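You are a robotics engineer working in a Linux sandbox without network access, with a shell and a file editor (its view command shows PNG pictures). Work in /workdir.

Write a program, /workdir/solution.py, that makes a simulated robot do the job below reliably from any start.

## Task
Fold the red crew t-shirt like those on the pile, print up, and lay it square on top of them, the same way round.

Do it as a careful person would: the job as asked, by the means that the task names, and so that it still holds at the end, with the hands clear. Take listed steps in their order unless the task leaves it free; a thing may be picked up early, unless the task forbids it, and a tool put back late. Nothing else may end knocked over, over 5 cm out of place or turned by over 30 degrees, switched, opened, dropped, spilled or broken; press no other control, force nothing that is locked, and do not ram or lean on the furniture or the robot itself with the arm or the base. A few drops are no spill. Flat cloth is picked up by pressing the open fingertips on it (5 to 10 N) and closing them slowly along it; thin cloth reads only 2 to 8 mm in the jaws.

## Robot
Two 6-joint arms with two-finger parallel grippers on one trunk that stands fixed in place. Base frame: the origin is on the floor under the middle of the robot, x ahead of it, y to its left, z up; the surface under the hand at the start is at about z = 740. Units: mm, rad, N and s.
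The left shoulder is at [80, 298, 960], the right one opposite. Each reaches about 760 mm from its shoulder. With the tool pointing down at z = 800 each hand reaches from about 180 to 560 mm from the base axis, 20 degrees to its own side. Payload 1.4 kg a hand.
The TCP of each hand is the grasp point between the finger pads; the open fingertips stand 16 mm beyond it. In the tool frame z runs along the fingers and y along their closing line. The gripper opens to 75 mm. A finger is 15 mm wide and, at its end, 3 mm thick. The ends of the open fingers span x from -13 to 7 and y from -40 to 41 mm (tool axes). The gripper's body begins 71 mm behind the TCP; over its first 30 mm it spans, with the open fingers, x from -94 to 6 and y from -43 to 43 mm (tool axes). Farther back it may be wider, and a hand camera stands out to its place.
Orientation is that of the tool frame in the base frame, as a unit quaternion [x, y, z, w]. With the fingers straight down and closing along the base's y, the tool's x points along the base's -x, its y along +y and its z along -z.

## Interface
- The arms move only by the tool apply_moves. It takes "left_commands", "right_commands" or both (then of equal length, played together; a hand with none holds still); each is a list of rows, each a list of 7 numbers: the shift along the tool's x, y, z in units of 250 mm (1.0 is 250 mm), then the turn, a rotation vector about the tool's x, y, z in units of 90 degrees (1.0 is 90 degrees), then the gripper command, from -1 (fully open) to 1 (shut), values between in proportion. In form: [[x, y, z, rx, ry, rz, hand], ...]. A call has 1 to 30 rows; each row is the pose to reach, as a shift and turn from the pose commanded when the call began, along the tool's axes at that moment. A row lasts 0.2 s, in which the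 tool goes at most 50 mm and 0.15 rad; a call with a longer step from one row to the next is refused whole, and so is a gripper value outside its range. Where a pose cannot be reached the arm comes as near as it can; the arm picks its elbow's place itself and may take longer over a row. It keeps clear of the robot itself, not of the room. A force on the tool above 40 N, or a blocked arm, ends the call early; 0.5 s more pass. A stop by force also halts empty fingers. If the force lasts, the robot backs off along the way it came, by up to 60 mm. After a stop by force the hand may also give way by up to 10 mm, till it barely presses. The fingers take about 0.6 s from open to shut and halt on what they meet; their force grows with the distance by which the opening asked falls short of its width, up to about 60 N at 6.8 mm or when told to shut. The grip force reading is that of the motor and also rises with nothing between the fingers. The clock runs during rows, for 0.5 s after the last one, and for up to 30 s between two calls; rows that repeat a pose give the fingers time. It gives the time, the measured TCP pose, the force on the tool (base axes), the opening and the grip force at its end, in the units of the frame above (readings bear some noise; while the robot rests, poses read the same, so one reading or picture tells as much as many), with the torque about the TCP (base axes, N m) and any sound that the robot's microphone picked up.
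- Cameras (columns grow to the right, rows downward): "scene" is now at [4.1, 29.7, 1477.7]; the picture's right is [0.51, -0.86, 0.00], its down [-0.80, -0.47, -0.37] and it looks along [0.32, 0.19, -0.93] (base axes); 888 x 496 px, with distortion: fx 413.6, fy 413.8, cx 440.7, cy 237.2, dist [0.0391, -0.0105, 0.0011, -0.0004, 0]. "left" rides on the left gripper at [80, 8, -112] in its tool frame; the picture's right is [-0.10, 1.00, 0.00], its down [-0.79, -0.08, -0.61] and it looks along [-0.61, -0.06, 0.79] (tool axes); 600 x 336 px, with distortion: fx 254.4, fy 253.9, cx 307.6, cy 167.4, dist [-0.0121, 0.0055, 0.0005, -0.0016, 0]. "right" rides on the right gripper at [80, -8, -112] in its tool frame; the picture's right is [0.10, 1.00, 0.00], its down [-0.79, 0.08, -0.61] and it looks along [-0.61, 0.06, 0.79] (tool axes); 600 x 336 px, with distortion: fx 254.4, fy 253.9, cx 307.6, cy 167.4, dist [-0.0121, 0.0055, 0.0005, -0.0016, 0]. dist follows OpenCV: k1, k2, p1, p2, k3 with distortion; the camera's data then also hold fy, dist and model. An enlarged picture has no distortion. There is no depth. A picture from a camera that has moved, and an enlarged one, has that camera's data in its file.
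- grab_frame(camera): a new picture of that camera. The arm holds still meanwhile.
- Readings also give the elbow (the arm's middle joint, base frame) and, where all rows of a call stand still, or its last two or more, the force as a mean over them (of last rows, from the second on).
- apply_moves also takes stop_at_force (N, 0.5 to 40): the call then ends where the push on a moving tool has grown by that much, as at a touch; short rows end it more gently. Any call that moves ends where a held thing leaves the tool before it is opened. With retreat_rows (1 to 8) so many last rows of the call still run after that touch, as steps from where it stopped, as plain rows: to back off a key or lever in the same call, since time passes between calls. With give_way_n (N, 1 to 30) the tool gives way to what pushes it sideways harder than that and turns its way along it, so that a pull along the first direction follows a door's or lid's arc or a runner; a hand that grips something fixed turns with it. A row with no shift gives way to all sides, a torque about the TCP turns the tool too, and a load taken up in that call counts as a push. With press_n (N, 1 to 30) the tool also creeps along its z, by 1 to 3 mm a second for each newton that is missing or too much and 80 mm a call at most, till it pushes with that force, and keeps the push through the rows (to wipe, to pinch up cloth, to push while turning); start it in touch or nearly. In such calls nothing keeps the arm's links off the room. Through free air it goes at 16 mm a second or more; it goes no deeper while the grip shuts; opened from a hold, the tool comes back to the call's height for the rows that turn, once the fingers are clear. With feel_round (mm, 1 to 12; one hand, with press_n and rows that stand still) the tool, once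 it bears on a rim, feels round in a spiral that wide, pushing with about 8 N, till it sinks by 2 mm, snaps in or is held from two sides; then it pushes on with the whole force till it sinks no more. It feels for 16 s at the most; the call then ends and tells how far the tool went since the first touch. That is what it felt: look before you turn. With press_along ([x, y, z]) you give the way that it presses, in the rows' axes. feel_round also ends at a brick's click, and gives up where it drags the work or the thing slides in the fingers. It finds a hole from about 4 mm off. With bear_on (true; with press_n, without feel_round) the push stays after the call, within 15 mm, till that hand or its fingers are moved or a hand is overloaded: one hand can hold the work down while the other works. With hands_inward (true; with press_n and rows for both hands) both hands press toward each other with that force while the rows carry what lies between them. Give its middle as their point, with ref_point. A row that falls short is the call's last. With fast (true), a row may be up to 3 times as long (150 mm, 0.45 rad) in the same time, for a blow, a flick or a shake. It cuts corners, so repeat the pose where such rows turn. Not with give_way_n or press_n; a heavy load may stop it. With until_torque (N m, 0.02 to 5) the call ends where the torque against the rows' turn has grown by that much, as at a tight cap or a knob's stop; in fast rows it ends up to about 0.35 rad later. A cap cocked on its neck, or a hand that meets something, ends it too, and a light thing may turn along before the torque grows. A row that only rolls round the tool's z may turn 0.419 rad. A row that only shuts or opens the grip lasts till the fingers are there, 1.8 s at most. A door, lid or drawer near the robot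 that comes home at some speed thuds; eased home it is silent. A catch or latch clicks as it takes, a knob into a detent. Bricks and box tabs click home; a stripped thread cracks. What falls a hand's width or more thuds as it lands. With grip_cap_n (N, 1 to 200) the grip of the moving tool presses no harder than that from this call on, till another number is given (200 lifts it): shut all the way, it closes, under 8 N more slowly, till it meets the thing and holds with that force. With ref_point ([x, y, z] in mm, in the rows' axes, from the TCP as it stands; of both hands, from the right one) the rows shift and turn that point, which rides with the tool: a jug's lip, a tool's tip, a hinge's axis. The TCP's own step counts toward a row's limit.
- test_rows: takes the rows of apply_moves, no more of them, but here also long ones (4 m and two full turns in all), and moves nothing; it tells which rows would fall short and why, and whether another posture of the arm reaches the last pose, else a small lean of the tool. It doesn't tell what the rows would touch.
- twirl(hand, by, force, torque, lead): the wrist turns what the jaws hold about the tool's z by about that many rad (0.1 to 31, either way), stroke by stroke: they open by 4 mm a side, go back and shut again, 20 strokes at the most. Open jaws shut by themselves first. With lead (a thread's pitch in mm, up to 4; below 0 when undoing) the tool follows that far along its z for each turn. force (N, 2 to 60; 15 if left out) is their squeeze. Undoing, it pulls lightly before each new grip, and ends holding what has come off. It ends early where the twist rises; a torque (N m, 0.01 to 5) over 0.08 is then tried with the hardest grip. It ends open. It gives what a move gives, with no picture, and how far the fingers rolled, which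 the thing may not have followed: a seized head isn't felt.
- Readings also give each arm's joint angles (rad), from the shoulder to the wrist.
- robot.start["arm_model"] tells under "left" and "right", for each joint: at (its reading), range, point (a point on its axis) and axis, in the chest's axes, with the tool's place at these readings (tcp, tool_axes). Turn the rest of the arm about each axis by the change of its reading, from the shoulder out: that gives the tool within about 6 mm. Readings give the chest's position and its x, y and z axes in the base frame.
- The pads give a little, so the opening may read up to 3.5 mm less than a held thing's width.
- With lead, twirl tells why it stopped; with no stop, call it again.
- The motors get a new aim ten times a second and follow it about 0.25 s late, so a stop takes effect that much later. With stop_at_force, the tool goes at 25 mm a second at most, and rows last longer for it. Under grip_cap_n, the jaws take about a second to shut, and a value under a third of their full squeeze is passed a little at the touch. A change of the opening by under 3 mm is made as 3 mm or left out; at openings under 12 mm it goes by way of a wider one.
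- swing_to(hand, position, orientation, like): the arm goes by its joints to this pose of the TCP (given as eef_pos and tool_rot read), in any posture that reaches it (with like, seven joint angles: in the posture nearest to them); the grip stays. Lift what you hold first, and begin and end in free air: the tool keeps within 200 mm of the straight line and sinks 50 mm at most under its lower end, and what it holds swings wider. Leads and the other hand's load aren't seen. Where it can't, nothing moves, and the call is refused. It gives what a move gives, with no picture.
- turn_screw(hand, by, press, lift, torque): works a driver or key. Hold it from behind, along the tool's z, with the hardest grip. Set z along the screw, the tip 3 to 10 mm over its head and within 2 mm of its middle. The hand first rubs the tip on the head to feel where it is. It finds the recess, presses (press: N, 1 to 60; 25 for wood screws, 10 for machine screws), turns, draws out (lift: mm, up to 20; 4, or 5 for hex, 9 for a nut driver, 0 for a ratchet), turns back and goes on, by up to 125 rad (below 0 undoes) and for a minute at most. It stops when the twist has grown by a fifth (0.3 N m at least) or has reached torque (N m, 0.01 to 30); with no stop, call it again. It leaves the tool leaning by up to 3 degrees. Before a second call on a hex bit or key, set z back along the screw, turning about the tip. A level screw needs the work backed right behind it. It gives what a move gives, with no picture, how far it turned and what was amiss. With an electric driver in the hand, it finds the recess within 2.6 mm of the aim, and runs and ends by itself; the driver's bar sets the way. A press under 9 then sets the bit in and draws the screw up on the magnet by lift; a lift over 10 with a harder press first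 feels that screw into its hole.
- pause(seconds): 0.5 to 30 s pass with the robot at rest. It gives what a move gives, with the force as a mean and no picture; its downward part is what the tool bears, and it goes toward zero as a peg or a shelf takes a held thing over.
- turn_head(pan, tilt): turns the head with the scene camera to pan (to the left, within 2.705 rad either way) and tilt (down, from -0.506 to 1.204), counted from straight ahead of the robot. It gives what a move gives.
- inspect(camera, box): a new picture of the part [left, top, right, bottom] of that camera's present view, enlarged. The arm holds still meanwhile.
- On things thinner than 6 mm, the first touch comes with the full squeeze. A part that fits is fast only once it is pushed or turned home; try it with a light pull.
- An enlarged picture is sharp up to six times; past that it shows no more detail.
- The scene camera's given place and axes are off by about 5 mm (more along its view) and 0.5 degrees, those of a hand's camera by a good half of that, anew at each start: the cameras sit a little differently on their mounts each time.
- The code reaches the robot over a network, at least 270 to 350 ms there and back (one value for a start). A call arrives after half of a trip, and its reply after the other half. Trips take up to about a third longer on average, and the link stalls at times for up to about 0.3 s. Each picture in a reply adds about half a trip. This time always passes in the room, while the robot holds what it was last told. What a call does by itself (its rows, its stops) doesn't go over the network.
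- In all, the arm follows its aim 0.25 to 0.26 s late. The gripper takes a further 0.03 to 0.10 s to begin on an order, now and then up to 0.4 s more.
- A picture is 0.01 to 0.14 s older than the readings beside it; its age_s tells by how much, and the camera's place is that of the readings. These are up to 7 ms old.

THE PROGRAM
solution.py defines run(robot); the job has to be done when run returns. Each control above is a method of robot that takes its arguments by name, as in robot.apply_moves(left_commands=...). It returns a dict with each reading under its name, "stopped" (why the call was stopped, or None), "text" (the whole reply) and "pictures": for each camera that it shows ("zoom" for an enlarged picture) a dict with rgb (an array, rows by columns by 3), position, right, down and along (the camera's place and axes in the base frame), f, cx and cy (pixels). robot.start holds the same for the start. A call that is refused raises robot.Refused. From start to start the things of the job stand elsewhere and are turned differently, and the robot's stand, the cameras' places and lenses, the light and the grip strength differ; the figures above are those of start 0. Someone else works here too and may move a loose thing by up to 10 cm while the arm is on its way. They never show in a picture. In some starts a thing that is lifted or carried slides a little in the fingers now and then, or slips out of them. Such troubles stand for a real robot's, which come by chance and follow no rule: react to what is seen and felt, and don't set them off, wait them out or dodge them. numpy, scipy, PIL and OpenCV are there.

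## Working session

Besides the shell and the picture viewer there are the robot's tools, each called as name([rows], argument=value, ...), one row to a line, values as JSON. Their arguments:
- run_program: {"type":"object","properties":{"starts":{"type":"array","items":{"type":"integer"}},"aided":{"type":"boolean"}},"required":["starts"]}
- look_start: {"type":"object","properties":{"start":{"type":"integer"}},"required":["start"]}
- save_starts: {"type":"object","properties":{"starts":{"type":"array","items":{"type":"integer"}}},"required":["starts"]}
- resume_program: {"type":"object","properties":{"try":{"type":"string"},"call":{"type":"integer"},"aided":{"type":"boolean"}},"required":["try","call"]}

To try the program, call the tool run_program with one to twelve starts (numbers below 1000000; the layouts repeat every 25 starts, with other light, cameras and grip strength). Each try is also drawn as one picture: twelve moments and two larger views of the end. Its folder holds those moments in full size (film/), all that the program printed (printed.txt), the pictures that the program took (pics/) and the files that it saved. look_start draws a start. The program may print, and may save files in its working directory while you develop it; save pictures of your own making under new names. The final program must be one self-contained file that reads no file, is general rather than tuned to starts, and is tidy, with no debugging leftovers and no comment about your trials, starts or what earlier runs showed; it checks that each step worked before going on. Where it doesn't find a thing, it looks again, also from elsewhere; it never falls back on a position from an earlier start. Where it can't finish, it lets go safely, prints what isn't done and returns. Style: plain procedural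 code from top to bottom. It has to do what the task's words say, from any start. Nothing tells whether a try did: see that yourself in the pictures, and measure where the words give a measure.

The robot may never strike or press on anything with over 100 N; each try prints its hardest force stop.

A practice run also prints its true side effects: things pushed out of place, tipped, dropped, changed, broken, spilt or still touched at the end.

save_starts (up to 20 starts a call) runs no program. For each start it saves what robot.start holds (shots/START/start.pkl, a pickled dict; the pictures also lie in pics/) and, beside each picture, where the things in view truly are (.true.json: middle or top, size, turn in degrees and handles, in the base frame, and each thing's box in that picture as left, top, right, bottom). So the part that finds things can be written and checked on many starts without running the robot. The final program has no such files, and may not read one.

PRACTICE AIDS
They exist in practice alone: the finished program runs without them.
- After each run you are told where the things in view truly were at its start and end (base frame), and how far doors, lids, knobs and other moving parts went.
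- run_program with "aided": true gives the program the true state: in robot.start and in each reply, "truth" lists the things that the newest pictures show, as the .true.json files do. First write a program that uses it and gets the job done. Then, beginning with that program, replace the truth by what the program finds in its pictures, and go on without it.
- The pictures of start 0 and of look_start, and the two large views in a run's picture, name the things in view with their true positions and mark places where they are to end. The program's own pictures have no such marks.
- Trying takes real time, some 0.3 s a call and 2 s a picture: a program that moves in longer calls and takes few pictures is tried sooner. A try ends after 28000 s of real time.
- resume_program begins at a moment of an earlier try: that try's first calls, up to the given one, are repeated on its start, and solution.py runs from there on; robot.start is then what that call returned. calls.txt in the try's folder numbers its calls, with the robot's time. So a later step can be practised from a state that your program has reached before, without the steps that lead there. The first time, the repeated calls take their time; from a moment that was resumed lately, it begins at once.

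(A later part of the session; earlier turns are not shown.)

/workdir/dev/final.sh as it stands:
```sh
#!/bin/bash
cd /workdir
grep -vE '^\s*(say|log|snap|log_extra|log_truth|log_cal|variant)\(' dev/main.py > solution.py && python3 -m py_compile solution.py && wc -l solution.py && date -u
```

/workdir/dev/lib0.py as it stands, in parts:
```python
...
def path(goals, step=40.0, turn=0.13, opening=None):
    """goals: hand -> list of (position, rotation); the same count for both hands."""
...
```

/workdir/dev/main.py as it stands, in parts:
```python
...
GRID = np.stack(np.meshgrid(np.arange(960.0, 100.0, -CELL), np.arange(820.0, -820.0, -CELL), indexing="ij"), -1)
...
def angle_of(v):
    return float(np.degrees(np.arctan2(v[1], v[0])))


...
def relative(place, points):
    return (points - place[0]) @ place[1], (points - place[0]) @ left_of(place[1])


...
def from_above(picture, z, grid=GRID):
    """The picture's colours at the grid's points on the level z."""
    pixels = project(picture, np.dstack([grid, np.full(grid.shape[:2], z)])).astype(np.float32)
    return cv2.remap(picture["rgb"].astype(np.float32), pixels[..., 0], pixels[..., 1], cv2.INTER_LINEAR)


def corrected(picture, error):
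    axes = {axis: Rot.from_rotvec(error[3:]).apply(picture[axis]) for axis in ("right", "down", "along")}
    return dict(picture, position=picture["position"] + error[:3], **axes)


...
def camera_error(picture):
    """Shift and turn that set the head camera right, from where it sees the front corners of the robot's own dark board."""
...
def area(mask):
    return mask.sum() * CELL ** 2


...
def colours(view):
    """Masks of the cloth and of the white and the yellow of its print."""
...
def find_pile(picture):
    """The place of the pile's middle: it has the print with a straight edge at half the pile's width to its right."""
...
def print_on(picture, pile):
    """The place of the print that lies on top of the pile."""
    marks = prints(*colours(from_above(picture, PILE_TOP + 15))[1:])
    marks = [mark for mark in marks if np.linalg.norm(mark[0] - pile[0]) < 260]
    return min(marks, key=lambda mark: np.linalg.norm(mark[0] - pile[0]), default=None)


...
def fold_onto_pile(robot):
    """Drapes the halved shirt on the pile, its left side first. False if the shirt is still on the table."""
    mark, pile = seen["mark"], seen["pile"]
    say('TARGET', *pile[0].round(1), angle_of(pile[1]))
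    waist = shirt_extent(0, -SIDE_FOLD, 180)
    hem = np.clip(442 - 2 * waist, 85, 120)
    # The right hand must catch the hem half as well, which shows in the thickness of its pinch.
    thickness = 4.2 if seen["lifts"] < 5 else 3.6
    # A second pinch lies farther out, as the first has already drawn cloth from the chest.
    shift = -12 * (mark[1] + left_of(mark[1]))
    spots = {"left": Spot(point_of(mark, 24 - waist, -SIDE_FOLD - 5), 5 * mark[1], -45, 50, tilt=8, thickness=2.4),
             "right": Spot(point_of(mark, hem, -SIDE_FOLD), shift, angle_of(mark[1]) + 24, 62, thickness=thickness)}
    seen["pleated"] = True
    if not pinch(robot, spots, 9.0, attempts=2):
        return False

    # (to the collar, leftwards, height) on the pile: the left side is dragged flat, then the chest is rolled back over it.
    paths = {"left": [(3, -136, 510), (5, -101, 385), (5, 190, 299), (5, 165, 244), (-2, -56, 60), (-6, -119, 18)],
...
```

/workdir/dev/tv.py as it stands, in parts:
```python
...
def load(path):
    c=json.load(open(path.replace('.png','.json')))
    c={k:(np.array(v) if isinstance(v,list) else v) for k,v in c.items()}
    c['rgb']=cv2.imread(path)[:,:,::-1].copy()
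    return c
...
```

run_program(starts=[68,56,76,77,78,79,81,83,90,92,93,200])

```text
start 68: the program ran to its end; ended at 244 s after 108 calls; force stops 0; side effects: none; picture: runs/031_start68/film.png
truly, at the start (base frame, mm): red crew t-shirt middle [436.0, 8.0, 757.0], its own corners (two of the hem, then the upper outer ends) [[201.0, 133.0, 742.0], [317.0, -226.0, 742.0], [556.0, -170.0, 766.0], [456.0, 190.0, 753.0]], the middle of its top edge [612.0, 26.0, 742.0], 45% lying open
truly, at the end (base frame, mm): red crew t-shirt middle [488.0, -506.0, 791.0], its own corners (two of the hem, then the upper outer ends) [[649.0, -403.0, 781.0], [594.0, -490.0, 781.0], [510.0, -451.0, 790.0], [554.0, -553.0, 780.0]], the middle of its top edge [663.0, -451.0, 784.0], 28% lying open
truly, parts that move: top steel drawer unit drawer slides from 0 (shut) to 445 (open) mm: 0 at the start, 0 to 0 on the way, 0 at the end

start 56: the program ran to its end; ended at 239 s after 107 calls; force stops 0; side effects: none; picture: runs/031_start56/film.png
truly, at the start (base frame, mm): red crew t-shirt middle [414.0, 64.0, 757.0], its own corners (two of the hem, then the upper outer ends) [[189.0, 206.0, 742.0], [278.0, -161.0, 742.0], [521.0, -123.0, 766.0], [447.0, 244.0, 753.0]], the middle of its top edge [591.0, 70.0, 742.0], 46% lying open; folded crew t-shirt middle [359.0, -440.0, 769.0], turned -93.0 degrees; folded crew t-shirt middle [364.0, -440.0, 749.0], turned -95.0 degrees
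truly, at the end (base frame, mm): red crew t-shirt middle [353.0, -442.0, 791.0], its own corners (two of the hem, then the upper outer ends) [[529.0, -403.0, 781.0], [444.0, -507.0, 794.0], [398.0, -392.0, 793.0], [401.0, -515.0, 780.0]], the middle of its top edge [535.0, -474.0, 781.0], 28% lying open; folded crew t-shirt middle [381.0, -439.0, 769.0], turned -100.0 degrees; folded crew t-shirt middle [378.0, -443.0, 749.0], turned -103.0 degrees

start 76: the program ran to its end; ended at 242 s after 108 calls; force stops 0; side effects: none; picture: runs/031_start76/film.png
truly, at the start (base frame, mm): red crew t-shirt middle [481.0, 16.0, 757.0], its own corners (two of the hem, then the upper outer ends) [[251.0, 149.0, 742.0], [354.0, -213.0, 742.0], [595.0, -166.0, 766.0], [508.0, 197.0, 753.0]], the middle of its top edge [658.0, 28.0, 742.0], 45% lying open; folded crew t-shirt middle [527.0, -475.0, 769.0], turned -89.0 degrees; folded crew t-shirt middle [532.0, -471.0, 749.0], turned -92.0 degrees
truly, at the end (base frame, mm): red crew t-shirt middle [516.0, -467.0, 790.0], its own corners (two of the hem, then the upper outer ends) [[689.0, -379.0, 781.0], [646.0, -479.0, 781.0], [531.0, -422.0, 790.0], [575.0, -514.0, 780.0]], the middle of its top edge [694.0, -461.0, 781.0], 28% lying open

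start 77: the program ran to its end; ended at 235 s after 107 calls; force stops 0; side effects: none; picture: runs/031_start77/film.png
truly, at the start (base frame, mm): red crew t-shirt middle [415.0, 130.0, 757.0], its own corners (two of the hem, then the upper outer ends) [[194.0, 278.0, 742.0], [274.0, -91.0, 742.0], [517.0, -59.0, 766.0], [453.0, 309.0, 753.0]], the middle of its top edge [592.0, 131.0, 742.0], 45% lying open; folded crew t-shirt middle [433.0, -337.0, 769.0], turned -75.0 degrees; folded crew t-shirt middle [433.0, -330.0, 749.0], turned -78.0 degrees
truly, at the end (base frame, mm): red crew t-shirt middle [438.0, -344.0, 790.0], its own corners (two of the hem, then the upper outer ends) [[557.0, -281.0, 783.0], [527.0, -391.0, 792.0], [477.0, -287.0, 791.0], [527.0, -385.0, 780.0]], the middle of its top edge [622.0, -305.0, 781.0], 29% lying open
truly, parts that move: top steel drawer unit drawer slides from 0 (shut) to 445 (open) mm: 0 at the start, 0 to 0 on the way, 0 at the end; second steel drawer unit drawer slides from 0 (shut) to 445 (open) mm: 0 at the start, 0 to 0 on the way, 0 at the end

start 78: the program ran to its end; ended at 242 s after 107 calls; force stops 0; side effects: none; picture: runs/031_start78/film.png
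truly, at the start (base frame, mm): red crew t-shirt middle [444.0, 7.0, 757.0], its own corners (two of the hem, then the upper outer ends) [[208.0, 130.0, 742.0], [327.0, -228.0, 742.0], [566.0, -170.0, 766.0], [463.0, 189.0, 753.0]], the middle of its top edge [620.0, 27.0, 742.0], 45% lying open; folded crew t-shirt middle [393.0, -484.0, 769.0], turned -72.0 degrees; folded crew t-shirt middle [393.0, -482.0, 749.0], turned -74.0 degrees
truly, at the end (base frame, mm): red crew t-shirt middle [391.0, -482.0, 790.0], its own corners (two of the hem, then the upper outer ends) [[512.0, -444.0, 782.0], [510.0, -509.0, 790.0], [430.0, -412.0, 789.0], [454.0, -547.0, 780.0]], the middle of its top edge [579.0, -455.0, 781.0], 28% lying open; folded crew t-shirt middle [424.0, -474.0, 769.0], turned -85.0 degrees; folded crew t-shirt middle [423.0, -471.0, 749.0], turned -86.0 degrees
truly, parts that move: top steel drawer unit drawer slides from 0 (shut) to 445 (open) mm: 0 at the start, 0 to 0 on the way, 0 at the end

start 79: the program ran to its end; ended at 230 s after 107 calls; force stops 0; side effects: none; picture: runs/031_start79/film.png
truly, at the start (base frame, mm): red crew t-shirt middle [418.0, 141.0, 757.0], its own corners (two of the hem, then the upper outer ends) [[192.0, 282.0, 742.0], [284.0, -84.0, 742.0], [526.0, -45.0, 766.0], [450.0, 321.0, 753.0]], the middle of its top edge [595.0, 148.0, 742.0], 45% lying open; folded crew t-shirt middle [452.0, -348.0, 769.0], turned -88.0 degrees; folded crew t-shirt middle [458.0, -343.0, 749.0], turned -91.0 degrees
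truly, at the end (base frame, mm): red crew t-shirt middle [450.0, -352.0, 791.0], its own corners (two of the hem, then the upper outer ends) [[610.0, -278.0, 781.0], [513.0, -367.0, 791.0], [472.0, -302.0, 787.0], [538.0, -400.0, 782.0]], the middle of its top edge [638.0, -351.0, 781.0], 29% lying open
truly, parts that move: top steel drawer unit drawer slides from 0 (shut) to 445 (open) mm: 0 at the start, 0 to 0 on the way, 0 at the end

start 81: the program ran to its end; ended at 241 s after 108 calls; force stops 0; side effects: none; picture: runs/031_start81/film.png
truly, at the start (base frame, mm): red crew t-shirt middle [414.0, 64.0, 757.0], its own corners (two of the hem, then the upper outer ends) [[189.0, 206.0, 742.0], [278.0, -161.0, 742.0], [521.0, -123.0, 766.0], [447.0, 244.0, 753.0]], the middle of its top edge [591.0, 70.0, 742.0], 46% lying open; folded crew t-shirt middle [359.0, -440.0, 769.0], turned -93.0 degrees; folded crew t-shirt middle [364.0, -440.0, 749.0], turned -95.0 degrees
truly, at the end (base frame, mm): red crew t-shirt middle [340.0, -440.0, 791.0], its own corners (two of the hem, then the upper outer ends) [[491.0, -441.0, 781.0], [418.0, -527.0, 797.0], [397.0, -407.0, 792.0], [373.0, -518.0, 780.0]], the middle of its top edge [523.0, -463.0, 781.0], 28% lying open; folded crew t-shirt middle [376.0, -436.0, 769.0], turned -103.0 degrees; folded crew t-shirt middle [373.0, -436.0, 749.0], turned -106.0 degrees

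start 83: the program ran to its end; ended at 238 s after 108 calls; force stops 0; side effects: none; picture: runs/031_start83/film.png
truly, at the start (base frame, mm): red crew t-shirt middle [414.0, -40.0, 757.0], its own corners (two of the hem, then the upper outer ends) [[180.0, 86.0, 742.0], [294.0, -273.0, 742.0], [534.0, -219.0, 766.0], [434.0, 142.0, 753.0]], the middle of its top edge [590.0, -22.0, 742.0], 45% lying open; folded crew t-shirt middle [478.0, -509.0, 769.0], turned -95.0 degrees; folded crew t-shirt middle [483.0, -512.0, 749.0], turned -98.0 degrees
truly, at the end (base frame, mm): red crew t-shirt middle [450.0, -504.0, 791.0], its own corners (two of the hem, then the upper outer ends) [[605.0, -460.0, 781.0], [569.0, -542.0, 785.0], [489.0, -453.0, 788.0], [502.0, -562.0, 780.0]], the middle of its top edge [635.0, -513.0, 781.0], 28% lying open; folded crew t-shirt middle [481.0, -501.0, 769.0], turned -94.0 degrees; folded crew t-shirt middle [486.0, -513.0, 749.0], turned -96.0 degrees

start 90: the program ran to its end; ended at 232 s after 108 calls; force stops 0; side effects: none; picture: runs/031_start90/film.png
truly, at the start (base frame, mm): red crew t-shirt middle [429.0, 124.0, 757.0], its own corners (two of the hem, then the upper outer ends) [[177.0, 210.0, 742.0], [350.0, -125.0, 742.0], [577.0, -32.0, 766.0], [419.0, 307.0, 753.0]], the middle of its top edge [600.0, 171.0, 742.0], 45% lying open; folded crew t-shirt middle [426.0, -402.0, 769.0], turned -81.0 degrees; folded crew t-shirt middle [428.0, -389.0, 749.0], turned -83.0 degrees
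truly, at the end (base frame, mm): red crew t-shirt middle [424.0, -405.0, 791.0], its own corners (two of the hem, then the upper outer ends) [[558.0, -347.0, 781.0], [532.0, -443.0, 795.0], [444.0, -342.0, 789.0], [515.0, -453.0, 780.0]], the middle of its top edge [608.0, -389.0, 781.0], 28% lying open; folded crew t-shirt middle [451.0, -398.0, 769.0], turned -86.0 degrees; folded crew t-shirt middle [450.0, -396.0, 749.0], turned -86.0 degrees
truly, parts that move: top steel drawer unit drawer slides from 0 (shut) to 445 (open) mm: 0 at the start, 0 to 0 on the way, 0 at the end

start 92: the program ran to its end; ended at 241 s after 107 calls; force stops 0; side effects: none; picture: runs/031_start92/film.png
truly, at the start (base frame, mm): red crew t-shirt middle [437.0, 10.0, 757.0], its own corners (two of the hem, then the upper outer ends) [[220.0, 164.0, 742.0], [289.0, -207.0, 742.0], [534.0, -182.0, 766.0], [479.0, 188.0, 753.0]], the middle of its top edge [614.0, 6.0, 742.0], 45% lying open
truly, at the end (base frame, mm): red crew t-shirt middle [508.0, -477.0, 790.0], its own corners (two of the hem, then the upper outer ends) [[661.0, -412.0, 781.0], [618.0, -530.0, 787.0], [542.0, -427.0, 788.0], [580.0, -536.0, 780.0]], the middle of its top edge [693.0, -456.0, 781.0], 29% lying open

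start 93: the program ran to its end; ended at 236 s after 108 calls; force stops 0; side effects: none; picture: runs/031_start93/film.png
truly, at the start (base frame, mm): red crew t-shirt middle [436.0, 8.0, 757.0], its own corners (two of the hem, then the upper outer ends) [[201.0, 133.0, 742.0], [317.0, -226.0, 742.0], [556.0, -170.0, 766.0], [456.0, 190.0, 753.0]], the middle of its top edge [612.0, 26.0, 742.0], 45% lying open
truly, at the end (base frame, mm): red crew t-shirt middle [495.0, -496.0, 790.0], its own corners (two of the hem, then the upper outer ends) [[640.0, -403.0, 781.0], [598.0, -487.0, 783.0], [501.0, -434.0, 788.0], [588.0, -534.0, 780.0]], the middle of its top edge [681.0, -460.0, 781.0], 29% lying open
truly, parts that move: top steel drawer unit drawer slides from 0 (shut) to 445 (open) mm: 0 at the start, 0 to 0 on the way, 0 at the end; second steel drawer unit drawer slides from 0 (shut) to 445 (open) mm: 0 at the start, 0 to 0 on the way, 0 at the end

start 200: the program ran to its end; ended at 247 s after 111 calls; force stops 0; side effects: none; picture: runs/031_start200/film.png
truly, at the start (base frame, mm): red crew t-shirt middle [478.0, 155.0, 757.0], its own corners (two of the hem, then the upper outer ends) [[236.0, 265.0, 742.0], [375.0, -86.0, 742.0], [610.0, -15.0, 766.0], [487.0, 338.0, 753.0]], the middle of its top edge [653.0, 185.0, 742.0], 45% lying open; folded crew t-shirt middle [536.0, -340.0, 769.0], turned -80.0 degrees; folded crew t-shirt middle [538.0, -327.0, 749.0], turned -83.0 degrees
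truly, at the end (base frame, mm): red crew t-shirt middle [514.0, -348.0, 791.0], its own corners (two of the hem, then the upper outer ends) [[623.0, -301.0, 781.0], [636.0, -367.0, 792.0], [554.0, -309.0, 795.0], [582.0, -398.0, 780.0]], the middle of its top edge [688.0, -290.0, 781.0], 28% lying open
truly, parts that move: top steel drawer unit drawer slides from 0 (shut) to 445 (open) mm: 0 at the start, 0 to 0 on the way, 0 at the end; second steel drawer unit drawer slides from 0 (shut) to 445 (open) mm: 0 at the start, 0 to 0 on the way, 0 at the end
```

```bash
cd /workdir; for d in runs/031_start*; do echo -n "$d: "; cat $d/printed.txt | tr '\n' ' '; echo; done; python3 dev/fin.py 031; cp /tmp/a.png /tmp/b.png; END=1 python3 dev/fin.py 031; sed -n 52,66p runs/031_start200/calls.txt | tr '\n' ';'; cmp solution.py runs/031_start200/solution.py && echo same
```

```text
runs/031_start200: 
runs/031_start56: 
runs/031_start68: 
runs/031_start76: 
runs/031_start77: 
runs/031_start78: 
runs/031_start79: 
runs/031_start81: 
runs/031_start83: 
runs/031_start90: 
runs/031_start92: 
runs/031_start93: 
52 108.6 s inspect;53 109.2 s grab_frame;54 110.3 s grab_frame;55 112.8 s apply_moves;56 115.1 s apply_moves;57 118.3 s apply_moves;58 119.8 s apply_moves;59 121.5 s apply_moves;60 123.7 s apply_moves;61 127.0 s apply_moves;62 128.4 s apply_moves;63 135.6 s apply_moves;64 137.1 s apply_moves;65 142.4 s apply_moves;66 146.7 s apply_moves;same
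```

View /tmp/b.png

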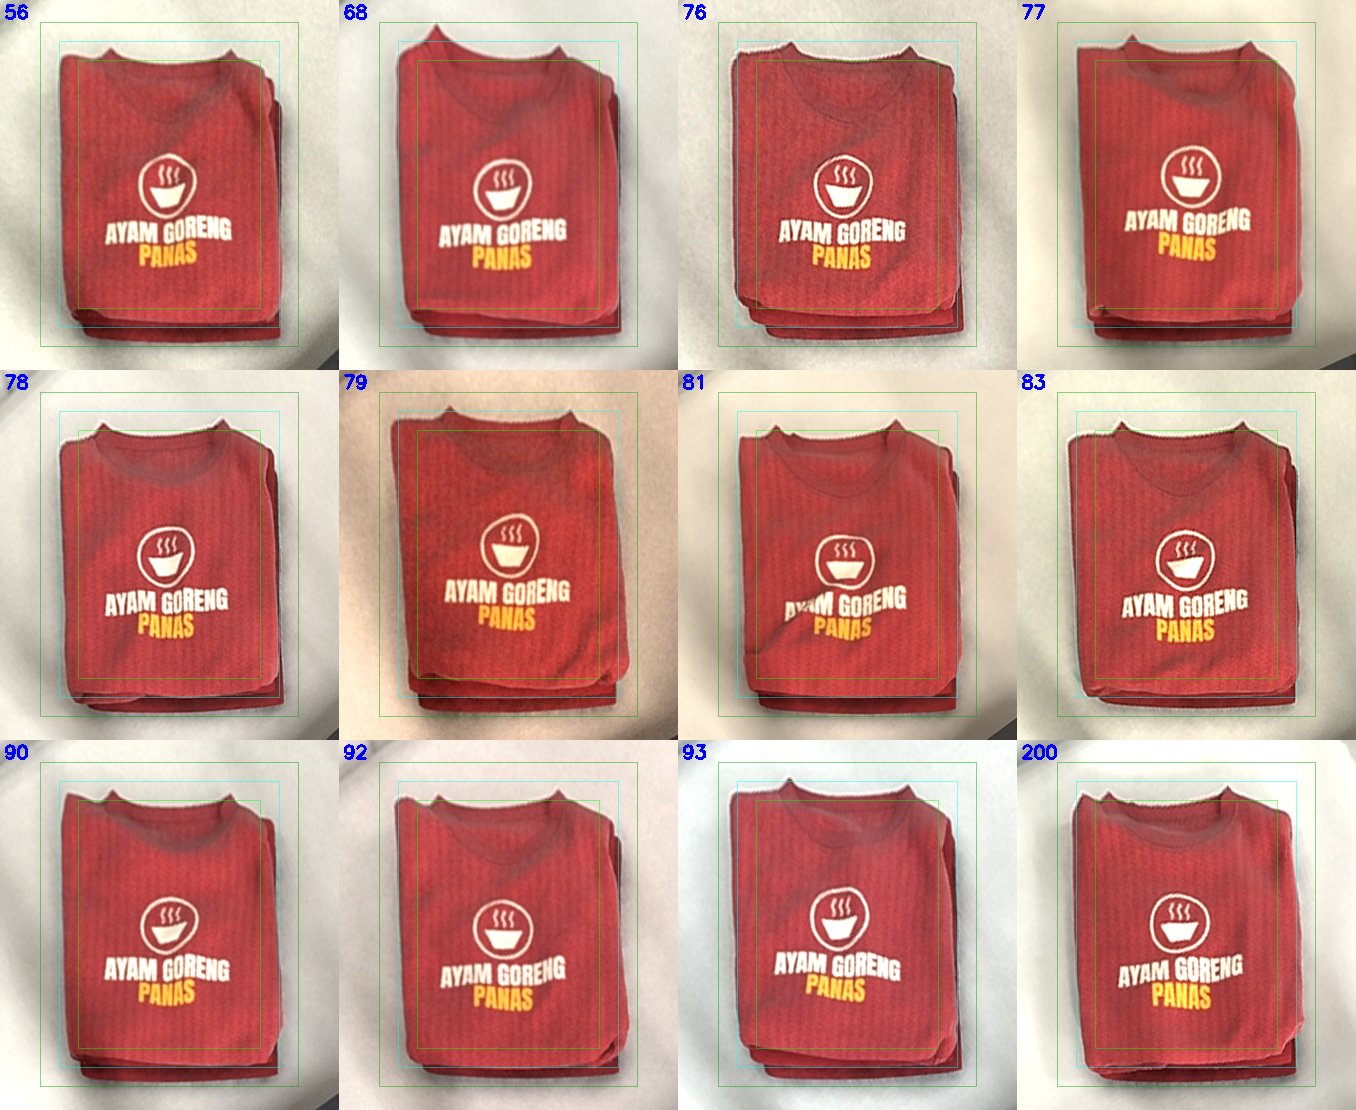

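View /tmp/a.png

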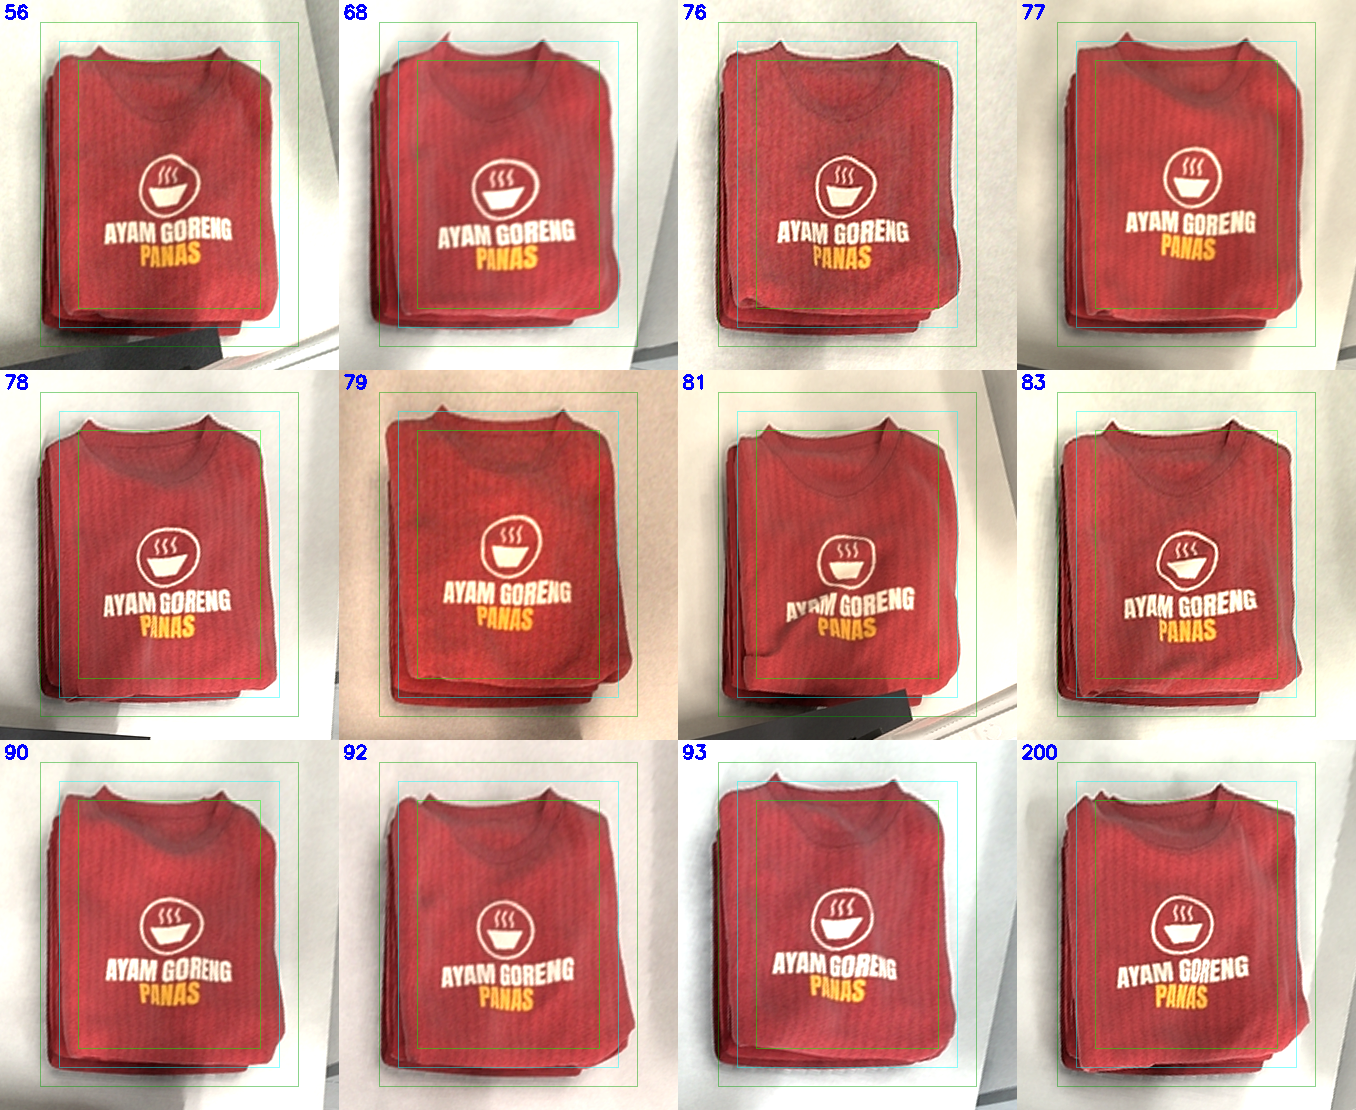

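```bash
cd /workdir && cat > dev/meas.py <<'EOF'
import sys,glob,re,os,cv2,numpy as np,types
sys.path.insert(0,'/workdir/dev')
from tv import load
S=types.ModuleType('S'); exec(open('/workdir/dev/main.py').read(),S.__dict__); S.say=lambda *a:None
for s in '68 56 76 77 78 79 81 83 90 92 93 200'.split():
    d=f'/workdir/runs/031_start{s}'; err=S.camera_error(load(sorted(glob.glob(d+'/pics/*_scene.png'))[1]))
    cs=[S.corrected(load(f),err) for f in sorted(glob.glob(d+'/pics/*_zoom.png'))]
    k=max(i for i,c in enumerate(cs) if S.area(S.colours(S.from_above(c,744))[0]&(S.GRID[...,1]>90))>8000)+1
    pile=next(p for p in (S.find_pile(cs[k-j]) for j in (2,3,1)) if p)
    a,l=S.relative(pile,S.GRID[S.colours(S.from_above(cs[k],792))[0]])
    print(s,'beyond the pile outline: far %.0f left %.0f right %.0f'%(a.max()-186,l.max()-143,-l.min()-143),'print',np.round(S.relative(pile,S.print_on(cs[k],pile)[0])),round(S.angle_of(S.print_on(cs[k],pile)[1])-S.angle_of(pile[1])))
EOF
python3 dev/meas.py; R=0.7 C=2 python3 dev/fin.py 031 81,200; python3 - <<'EOF'
import cv2,numpy as np
a=cv2.imread('/tmp/a.png'); f=cv2.imread('/workdir/runs/031_start81/film.png')[620:980]
cv2.imwrite('/tmp/a.png',np.vstack([a,cv2.resize(f,(a.shape[1],354))]))
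EOF
```

```text
68 beyond the pile outline: far 14 left 1 right 3 print [-6.  7.] 3
56 beyond the pile outline: far -14 left -1 right 3 print [-2.  2.] 3
76 beyond the pile outline: far -4 left 6 right 7 print [-6.  5.] 0
77 beyond the pile outline: far 3 left -1 right 6 print [ 8. -5.] -1
78 beyond the pile outline: far -16 left -2 right 4 print [-4.  4.] 2
79 beyond the pile outline: far 2 left 9 right 14 print [ 7. -1.] 0
81 beyond the pile outline: far -17 left -3 right 6 print [-6.  4.] 6
83 beyond the pile outline: far -19 left 9 right 3 print [-10.   1.] 3
90 beyond the pile outline: far -16 left -3 right 4 print [-1.  0.] 0
92 beyond the pile outline: far -17 left 3 right 13 print [-7.  7.] 3
93 beyond the pile outline: far -2 left 7 right 4 print [ 6. 10.] -3
200 beyond the pile outline: far -14 left 4 right 8 print [-4.  8.] 5
```

View /tmp/a.png

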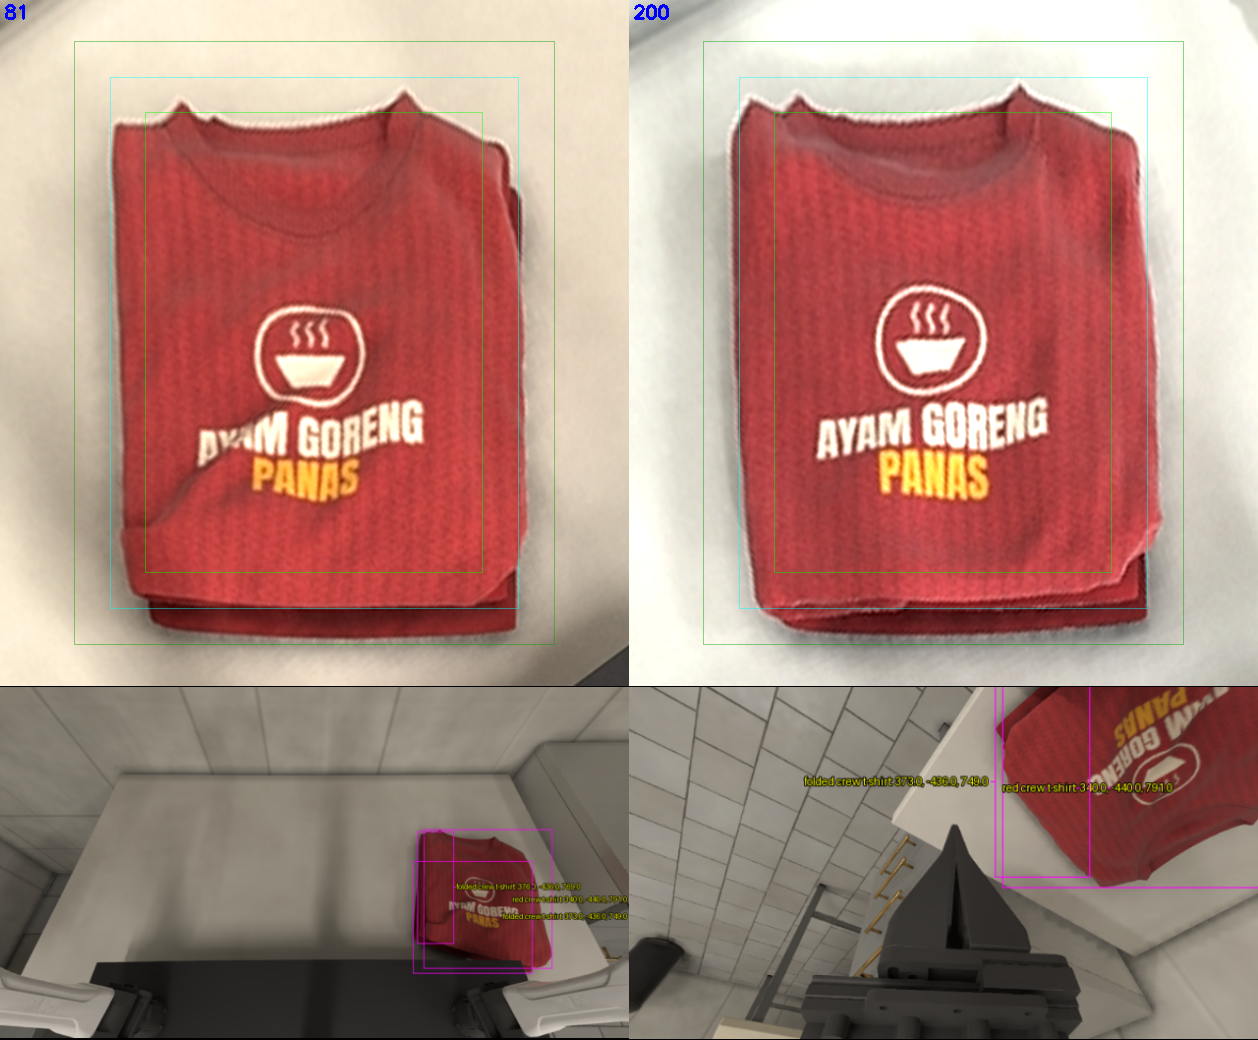

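```bash
cd /workdir && sed -i 's/    shift = -12 \* (mark\[1\] + left_of(mark\[1\]))/    shift = -12 * mark[1] - 7 * left_of(mark[1])/' dev/main.py && bash dev/final.sh && diff dev/final31.py solution.py; cp solution.py dev/final32.py
```

```text
881 solution.py
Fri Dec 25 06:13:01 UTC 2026
784c784
<     shift = -12 * (mark[1] + left_of(mark[1]))
---
>     shift = -12 * mark[1] - 7 * left_of(mark[1])
```

run_program(starts=[71,72,80,82,84,85,86,88,89,145])

```text
start 71: the program ran to its end; ended at 209 s after 90 calls; force stops 0; side effects: none; picture: runs/032_start71/film.png
truly, at the start (base frame, mm): red crew t-shirt middle [499.0, 174.0, 757.0], its own corners (two of the hem, then the upper outer ends) [[257.0, 283.0, 742.0], [396.0, -67.0, 742.0], [631.0, 4.0, 766.0], [507.0, 357.0, 753.0]], the middle of its top edge [674.0, 204.0, 742.0], 45% lying open; folded crew t-shirt middle [503.0, -342.0, 769.0], turned -104.0 degrees; folded crew t-shirt middle [506.0, -335.0, 749.0], turned -107.0 degrees
truly, at the end (base frame, mm): red crew t-shirt middle [486.0, -328.0, 790.0], its own corners (two of the hem, then the upper outer ends) [[622.0, -339.0, 781.0], [594.0, -381.0, 784.0], [528.0, -271.0, 789.0], [541.0, -414.0, 780.0]], the middle of its top edge [666.0, -367.0, 781.0], 28% lying open

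start 72: the program ran to its end; ended at 265 s after 125 calls; force stops 0; side effects: none; picture: runs/032_start72/film.png
truly, at the start (base frame, mm): red crew t-shirt middle [419.0, -7.0, 757.0], its own corners (two of the hem, then the upper outer ends) [[199.0, 143.0, 742.0], [275.0, -226.0, 742.0], [519.0, -197.0, 766.0], [459.0, 172.0, 753.0]], the middle of its top edge [596.0, -8.0, 742.0], 45% lying open; folded crew t-shirt middle [377.0, -497.0, 769.0], turned -80.0 degrees; folded crew t-shirt middle [379.0, -485.0, 749.0], turned -82.0 degrees
truly, at the end (base frame, mm): red crew t-shirt middle [367.0, -512.0, 790.0], its own corners (two of the hem, then the upper outer ends) [[510.0, -423.0, 781.0], [478.0, -531.0, 790.0], [376.0, -448.0, 789.0], [459.0, -554.0, 780.0]], the middle of its top edge [549.0, -471.0, 781.0], 28% lying open; folded crew t-shirt middle [386.0, -495.0, 769.0], turned -78.0 degrees; folded crew t-shirt middle [392.0, -492.0, 749.0], turned -83.0 degrees
truly, parts that move: top steel drawer unit drawer slides from 0 (shut) to 445 (open) mm: 0 at the start, 0 to 0 on the way, 0 at the end

start 80: the program ran to its end; ended at 237 s after 108 calls; force stops 1, the hardest at 40 N; side effects: none; picture: runs/032_start80/film.png
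truly, at the start (base frame, mm): red crew t-shirt middle [476.0, 36.0, 757.0], its own corners (two of the hem, then the upper outer ends) [[243.0, 166.0, 742.0], [352.0, -195.0, 742.0], [592.0, -145.0, 766.0], [499.0, 217.0, 753.0]], the middle of its top edge [652.0, 51.0, 742.0], 46% lying open; folded crew t-shirt middle [424.0, -433.0, 769.0], turned -77.0 degrees; folded crew t-shirt middle [425.0, -424.0, 749.0], turned -80.0 degrees
truly, at the end (base frame, mm): red crew t-shirt middle [425.0, -432.0, 790.0], its own corners (two of the hem, then the upper outer ends) [[568.0, -385.0, 781.0], [526.0, -457.0, 796.0], [457.0, -369.0, 789.0], [497.0, -488.0, 780.0]], the middle of its top edge [601.0, -393.0, 781.0], 27% lying open; folded crew t-shirt middle [446.0, -424.0, 769.0], turned -80.0 degrees; folded crew t-shirt middle [444.0, -424.0, 749.0], turned -80.0 degrees

start 82: the program ran to its end; ended at 236 s after 108 calls; force stops 0; side effects: none; picture: runs/032_start82/film.png
truly, at the start (base frame, mm): red crew t-shirt middle [470.0, -24.0, 757.0], its own corners (two of the hem, then the upper outer ends) [[243.0, 115.0, 742.0], [337.0, -250.0, 742.0], [579.0, -209.0, 766.0], [501.0, 156.0, 753.0]], the middle of its top edge [647.0, -16.0, 742.0], 45% lying open; folded crew t-shirt middle [470.0, -487.0, 769.0], turned -96.0 degrees; folded crew t-shirt middle [475.0, -489.0, 749.0], turned -98.0 degrees
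truly, at the end (base frame, mm): red crew t-shirt middle [451.0, -475.0, 790.0], its own corners (two of the hem, then the upper outer ends) [[583.0, -452.0, 781.0], [540.0, -504.0, 792.0], [486.0, -420.0, 789.0], [522.0, -537.0, 782.0]], the middle of its top edge [642.0, -483.0, 781.0], 29% lying open; folded crew t-shirt middle [478.0, -479.0, 769.0], turned -93.0 degrees; folded crew t-shirt middle [483.0, -489.0, 749.0], turned -96.0 degrees

start 84: the program ran to its end; ended at 230 s after 107 calls; force stops 0; side effects: none; picture: runs/032_start84/film.png
truly, at the start (base frame, mm): red crew t-shirt middle [513.0, 157.0, 757.0], its own corners (two of the hem, then the upper outer ends) [[292.0, 305.0, 742.0], [372.0, -63.0, 742.0], [615.0, -32.0, 766.0], [551.0, 336.0, 753.0]], the middle of its top edge [690.0, 158.0, 742.0], 45% lying open; folded crew t-shirt middle [514.0, -342.0, 769.0], turned -91.0 degrees; folded crew t-shirt middle [519.0, -340.0, 749.0], turned -94.0 degrees
truly, at the end (base frame, mm): red crew t-shirt middle [497.0, -347.0, 790.0], its own corners (two of the hem, then the upper outer ends) [[657.0, -281.0, 781.0], [591.0, -356.0, 784.0], [519.0, -288.0, 789.0], [584.0, -405.0, 780.0]], the middle of its top edge [685.0, -342.0, 781.0], 28% lying open
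truly, parts that move: top steel drawer unit drawer slides from 0 (shut) to 445 (open) mm: 0 at the start, 0 to 0 on the way, 0 at the end

start 85: the program ran to its end; ended at 240 s after 107 calls; force stops 0; side effects: none; picture: runs/032_start85/film.png
truly, at the start (base frame, mm): red crew t-shirt middle [478.0, 133.0, 757.0], its own corners (two of the hem, then the upper outer ends) [[259.0, 284.0, 742.0], [334.0, -86.0, 742.0], [578.0, -58.0, 766.0], [518.0, 312.0, 753.0]], the middle of its top edge [655.0, 132.0, 742.0], 45% lying open; folded crew t-shirt middle [446.0, -322.0, 769.0], turned -82.0 degrees; folded crew t-shirt middle [448.0, -310.0, 749.0], turned -85.0 degrees
truly, at the end (base frame, mm): red crew t-shirt middle [435.0, -332.0, 791.0], its own corners (two of the hem, then the upper outer ends) [[580.0, -258.0, 781.0], [534.0, -358.0, 786.0], [461.0, -274.0, 789.0], [517.0, -386.0, 780.0]], the middle of its top edge [621.0, -304.0, 781.0], 29% lying open

start 86: the program ran to its end; ended at 230 s after 107 calls; force stops 0; side effects: none; picture: runs/032_start86/film.png
truly, at the start (base frame, mm): red crew t-shirt middle [473.0, 103.0, 757.0], its own corners (two of the hem, then the upper outer ends) [[241.0, 234.0, 742.0], [348.0, -128.0, 742.0], [589.0, -78.0, 766.0], [497.0, 284.0, 753.0]], the middle of its top edge [649.0, 117.0, 742.0], 45% lying open; folded crew t-shirt middle [478.0, -356.0, 769.0], turned -95.0 degrees; folded crew t-shirt middle [482.0, -359.0, 749.0], turned -97.0 degrees
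truly, at the end (base frame, mm): red crew t-shirt middle [451.0, -359.0, 790.0], its own corners (two of the hem, then the upper outer ends) [[593.0, -326.0, 781.0], [554.0, -439.0, 795.0], [503.0, -318.0, 788.0], [507.0, -429.0, 780.0]], the middle of its top edge [641.0, -364.0, 781.0], 29% lying open

start 88: the program ran to its end; ended at 241 s after 111 calls; force stops 0; side effects: none; picture: runs/032_start88/film.png
truly, at the start (base frame, mm): red crew t-shirt middle [466.0, 126.0, 757.0], its own corners (two of the hem, then the upper outer ends) [[281.0, 317.0, 742.0], [281.0, -60.0, 742.0], [526.0, -81.0, 766.0], [541.0, 293.0, 753.0]], the middle of its top edge [640.0, 89.0, 742.0], 46% lying open; folded crew t-shirt middle [437.0, -398.0, 769.0], turned -93.0 degrees; folded crew t-shirt middle [442.0, -399.0, 749.0], turned -96.0 degrees
truly, at the end (base frame, mm): red crew t-shirt middle [425.0, -402.0, 790.0], its own corners (two of the hem, then the upper outer ends) [[589.0, -338.0, 781.0], [506.0, -484.0, 788.0], [485.0, -379.0, 784.0], [495.0, -450.0, 780.0]], the middle of its top edge [609.0, -412.0, 781.0], 30% lying open; folded crew t-shirt middle [446.0, -395.0, 769.0], turned -95.0 degrees; folded crew t-shirt middle [448.0, -405.0, 749.0], turned -96.0 degrees

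start 89: the program ran to its end; ended at 246 s after 108 calls; force stops 0; side effects: none; picture: runs/032_start89/film.png
truly, at the start (base frame, mm): red crew t-shirt middle [471.0, 136.0, 757.0], its own corners (two of the hem, then the upper outer ends) [[247.0, 280.0, 742.0], [333.0, -87.0, 742.0], [576.0, -51.0, 766.0], [505.0, 316.0, 753.0]], the middle of its top edge [648.0, 140.0, 742.0], 45% lying open; folded crew t-shirt middle [422.0, -346.0, 769.0], turned -80.0 degrees; folded crew t-shirt middle [424.0, -334.0, 749.0], turned -82.0 degrees
truly, at the end (base frame, mm): red crew t-shirt middle [425.0, -343.0, 790.0], its own corners (two of the hem, then the upper outer ends) [[576.0, -287.0, 781.0], [550.0, -368.0, 783.0], [429.0, -282.0, 789.0], [508.0, -388.0, 780.0]], the middle of its top edge [597.0, -326.0, 781.0], 28% lying open; folded crew t-shirt middle [431.0, -346.0, 769.0], turned -84.0 degrees; folded crew t-shirt middle [430.0, -343.0, 749.0], turned -84.0 degrees

start 145: the program ran to its end; ended at 207 s after 90 calls; force stops 0; side effects: none; picture: runs/032_start145/film.png
truly, at the start (base frame, mm): red crew t-shirt middle [520.0, 156.0, 757.0], its own corners (two of the hem, then the upper outer ends) [[285.0, 280.0, 742.0], [402.0, -78.0, 742.0], [641.0, -22.0, 766.0], [539.0, 338.0, 753.0]], the middle of its top edge [696.0, 175.0, 742.0], 45% lying open; folded crew t-shirt middle [537.0, -323.0, 769.0], turned -87.0 degrees; folded crew t-shirt middle [541.0, -317.0, 749.0], turned -90.0 degrees
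truly, at the end (base frame, mm): red crew t-shirt middle [520.0, -320.0, 791.0], its own corners (two of the hem, then the upper outer ends) [[658.0, -308.0, 781.0], [631.0, -353.0, 780.0], [555.0, -268.0, 790.0], [592.0, -377.0, 784.0]], the middle of its top edge [704.0, -317.0, 781.0], 28% lying open
```

```bash
cd /workdir; cmp solution.py dev/final32.py && echo same; ls runs | grep 032; for d in runs/032_start*; do echo "== $d"; cat $d/printed.txt; done; cat dev/fin.py; cat dev/meas.py
```

```text
same
032_start145
032_start71
032_start72
032_start80
032_start82
032_start84
032_start85
032_start86
032_start88
032_start89
== runs/032_start145
== runs/032_start71
== runs/032_start72
== runs/032_start80
== runs/032_start82
== runs/032_start84
== runs/032_start85
== runs/032_start86
== runs/032_start88
== runs/032_start89
"""final bundle in the pile's own frame, from the first picture taken after it was laid"""
import sys,glob,re,os,cv2,numpy as np,types
sys.path.insert(0,'/workdir/dev')
from tv import load
S=types.ModuleType('S'); exec(open('/workdir/dev/main.py').read(),S.__dict__); S.say=lambda *a:None
run=sys.argv[1]
ss=sys.argv[2].split(',') if len(sys.argv)>2 else sorted((d.split('start')[1] for d in glob.glob(f'/workdir/runs/{run}_start*')),key=lambda s:int(s.split('_')[0]))
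res=float(os.environ.get('R',1.3)); C=int(os.environ.get('C',4)); ims=[]
for s in ss:
    d=f'/workdir/runs/{run}_start{s}'; err=S.camera_error(load(sorted(glob.glob(d+'/pics/*_scene.png'))[1]))
    fs=sorted(glob.glob(d+'/pics/*_zoom.png')); cs=[S.corrected(load(f),err) for f in fs]
    left=[S.area(S.colours(S.from_above(c,744))[0]&(S.GRID[...,1]>90)) for c in cs]
    k=max(i for i,a in enumerate(left) if a>8000)+1
    if k>=len(cs): print(s,'not laid'); continue
    t=re.findall(r'TARGET (.*)',open(d+'/log.txt').read()) if os.path.exists(d+'/log.txt') else []
    if t: t=[float(v) for v in t[-1].split()]; c0,up=np.array(t[:2]),S.heading(t[2])
    else: c0,up=next(p for p in (S.find_pile(cs[k-j]) for j in (2,3,1,4,5,6,7,8,9)) if p)
    c=cs[k]
    if os.environ.get('END'):
        big=lambda c:S.prints(*S.colours(S.from_above(c,794))[1:])[0]
        b,a=big(cs[k]),big(cs[-1]); tn=S.angle_of(a[1])-S.angle_of(b[1]); c0,up=a[0]+S.turned(c0-b[0],tn),S.turned(up,tn); c=cs[-1]
    A,L=np.meshgrid(np.arange(240,-240,-res),np.arange(220,-220,-res),indexing='ij')
    P=np.dstack([c0+A[...,None]*up+L[...,None]*S.left_of(up),A*0+790]); uv=S.project(c,P).astype(np.float32)
    im=cv2.remap(c['rgb'],uv[...,0],uv[...,1],cv2.INTER_CUBIC)[:,:,::-1]; r=im[...,2].astype(float); mk=r>1.5*im[...,1]+6
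    im=np.clip(im*(190/np.percentile(r[mk],80)),0,255).astype(np.uint8).copy(); o=im.copy()
    px=lambda a,l:(int((220-l)/res),int((240-a)/res))
    for g,col in ((0,(255,255,0)),(25,(0,160,0)),(-25,(0,255,0))): cv2.rectangle(o,px(186+g,143+g),px(-186-g,-143-g),col,1)
    im=cv2.addWeighted(im,.55,o,.45,0); cv2.putText(im,s,(4,18),0,.6,(255,0,0),2); ims.append(im)
while len(ims)%C: ims.append(ims[0]*0)
cv2.imwrite('/tmp/a.png',np.vstack([np.hstack(ims[i:i+C]) for i in range(0,len(ims),C)]))
import sys,glob,re,os,cv2,numpy as np,types
sys.path.insert(0,'/workdir/dev')
from tv import load
S=types.ModuleType('S'); exec(open('/workdir/dev/main.py').read(),S.__dict__); S.say=lambda *a:None
for s in '68 56 76 77 78 79 81 83 90 92 93 200'.split():
    d=f'/workdir/runs/031_start{s}'; err=S.camera_error(load(sorted(glob.glob(d+'/pics/*_scene.png'))[1]))
    cs=[S.corrected(load(f),err) for f in sorted(glob.glob(d+'/pics/*_zoom.png'))]
    k=max(i for i,c in enumerate(cs) if S.area(S.colours(S.from_above(c,744))[0]&(S.GRID[...,1]>90))>8000)+1
    pile=next(p for p in (S.find_pile(cs[k-j]) for j in (2,3,1)) if p)
    a,l=S.relative(pile,S.GRID[S.colours(S.from_above(cs[k],792))[0]])
    print(s,'beyond the pile outline: far %.0f left %.0f right %.0f'%(a.max()-186,l.max()-143,-l.min()-143),'print',np.round(S.relative(pile,S.print_on(cs[k],pile)[0])),round(S.angle_of(S.print_on(cs[k],pile)[1])-S.angle_of(pile[1])))
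```

```bash
cd /workdir; ls runs/032_start80; python3 dev/fin.py 032; cp /tmp/a.png /tmp/laid.png; END=1 python3 dev/fin.py 032; cp /tmp/a.png /tmp/end.png; sed -e "s/031_start/032_start/" -e "s/'68 56 76 77 78 79 81 83 90 92 93 200'/'71 72 80 82 84 85 86 88 89 145'/" dev/meas.py > dev/meas32.py; python3 dev/meas32.py
```

```text
calls.txt
film
film.png
pics
printed.txt
solution.py
71 beyond the pile outline: far -11 left 1 right 2 print [1. 8.] 1
72 beyond the pile outline: far -7 left -2 right 12 print [ 3. -1.] 2
80 beyond the pile outline: far -13 left -0 right 9 print [-4.  7.] 3
82 beyond the pile outline: far -10 left 6 right 2 print [1. 7.] 1
84 beyond the pile outline: far -4 left 2 right 9 print [2. 1.] 1
85 beyond the pile outline: far -5 left -1 right 9 print [-1.  2.] 0
86 beyond the pile outline: far -14 left -1 right 3 print [-8.  7.] 2
88 beyond the pile outline: far -3 left 8 right 13 print [-3. -3.] -2
89 beyond the pile outline: far -0 left 14 right -1 print [4. 8.] -1
145 beyond the pile outline: far -11 left 1 right -2 print [-6.  6.] -1
```

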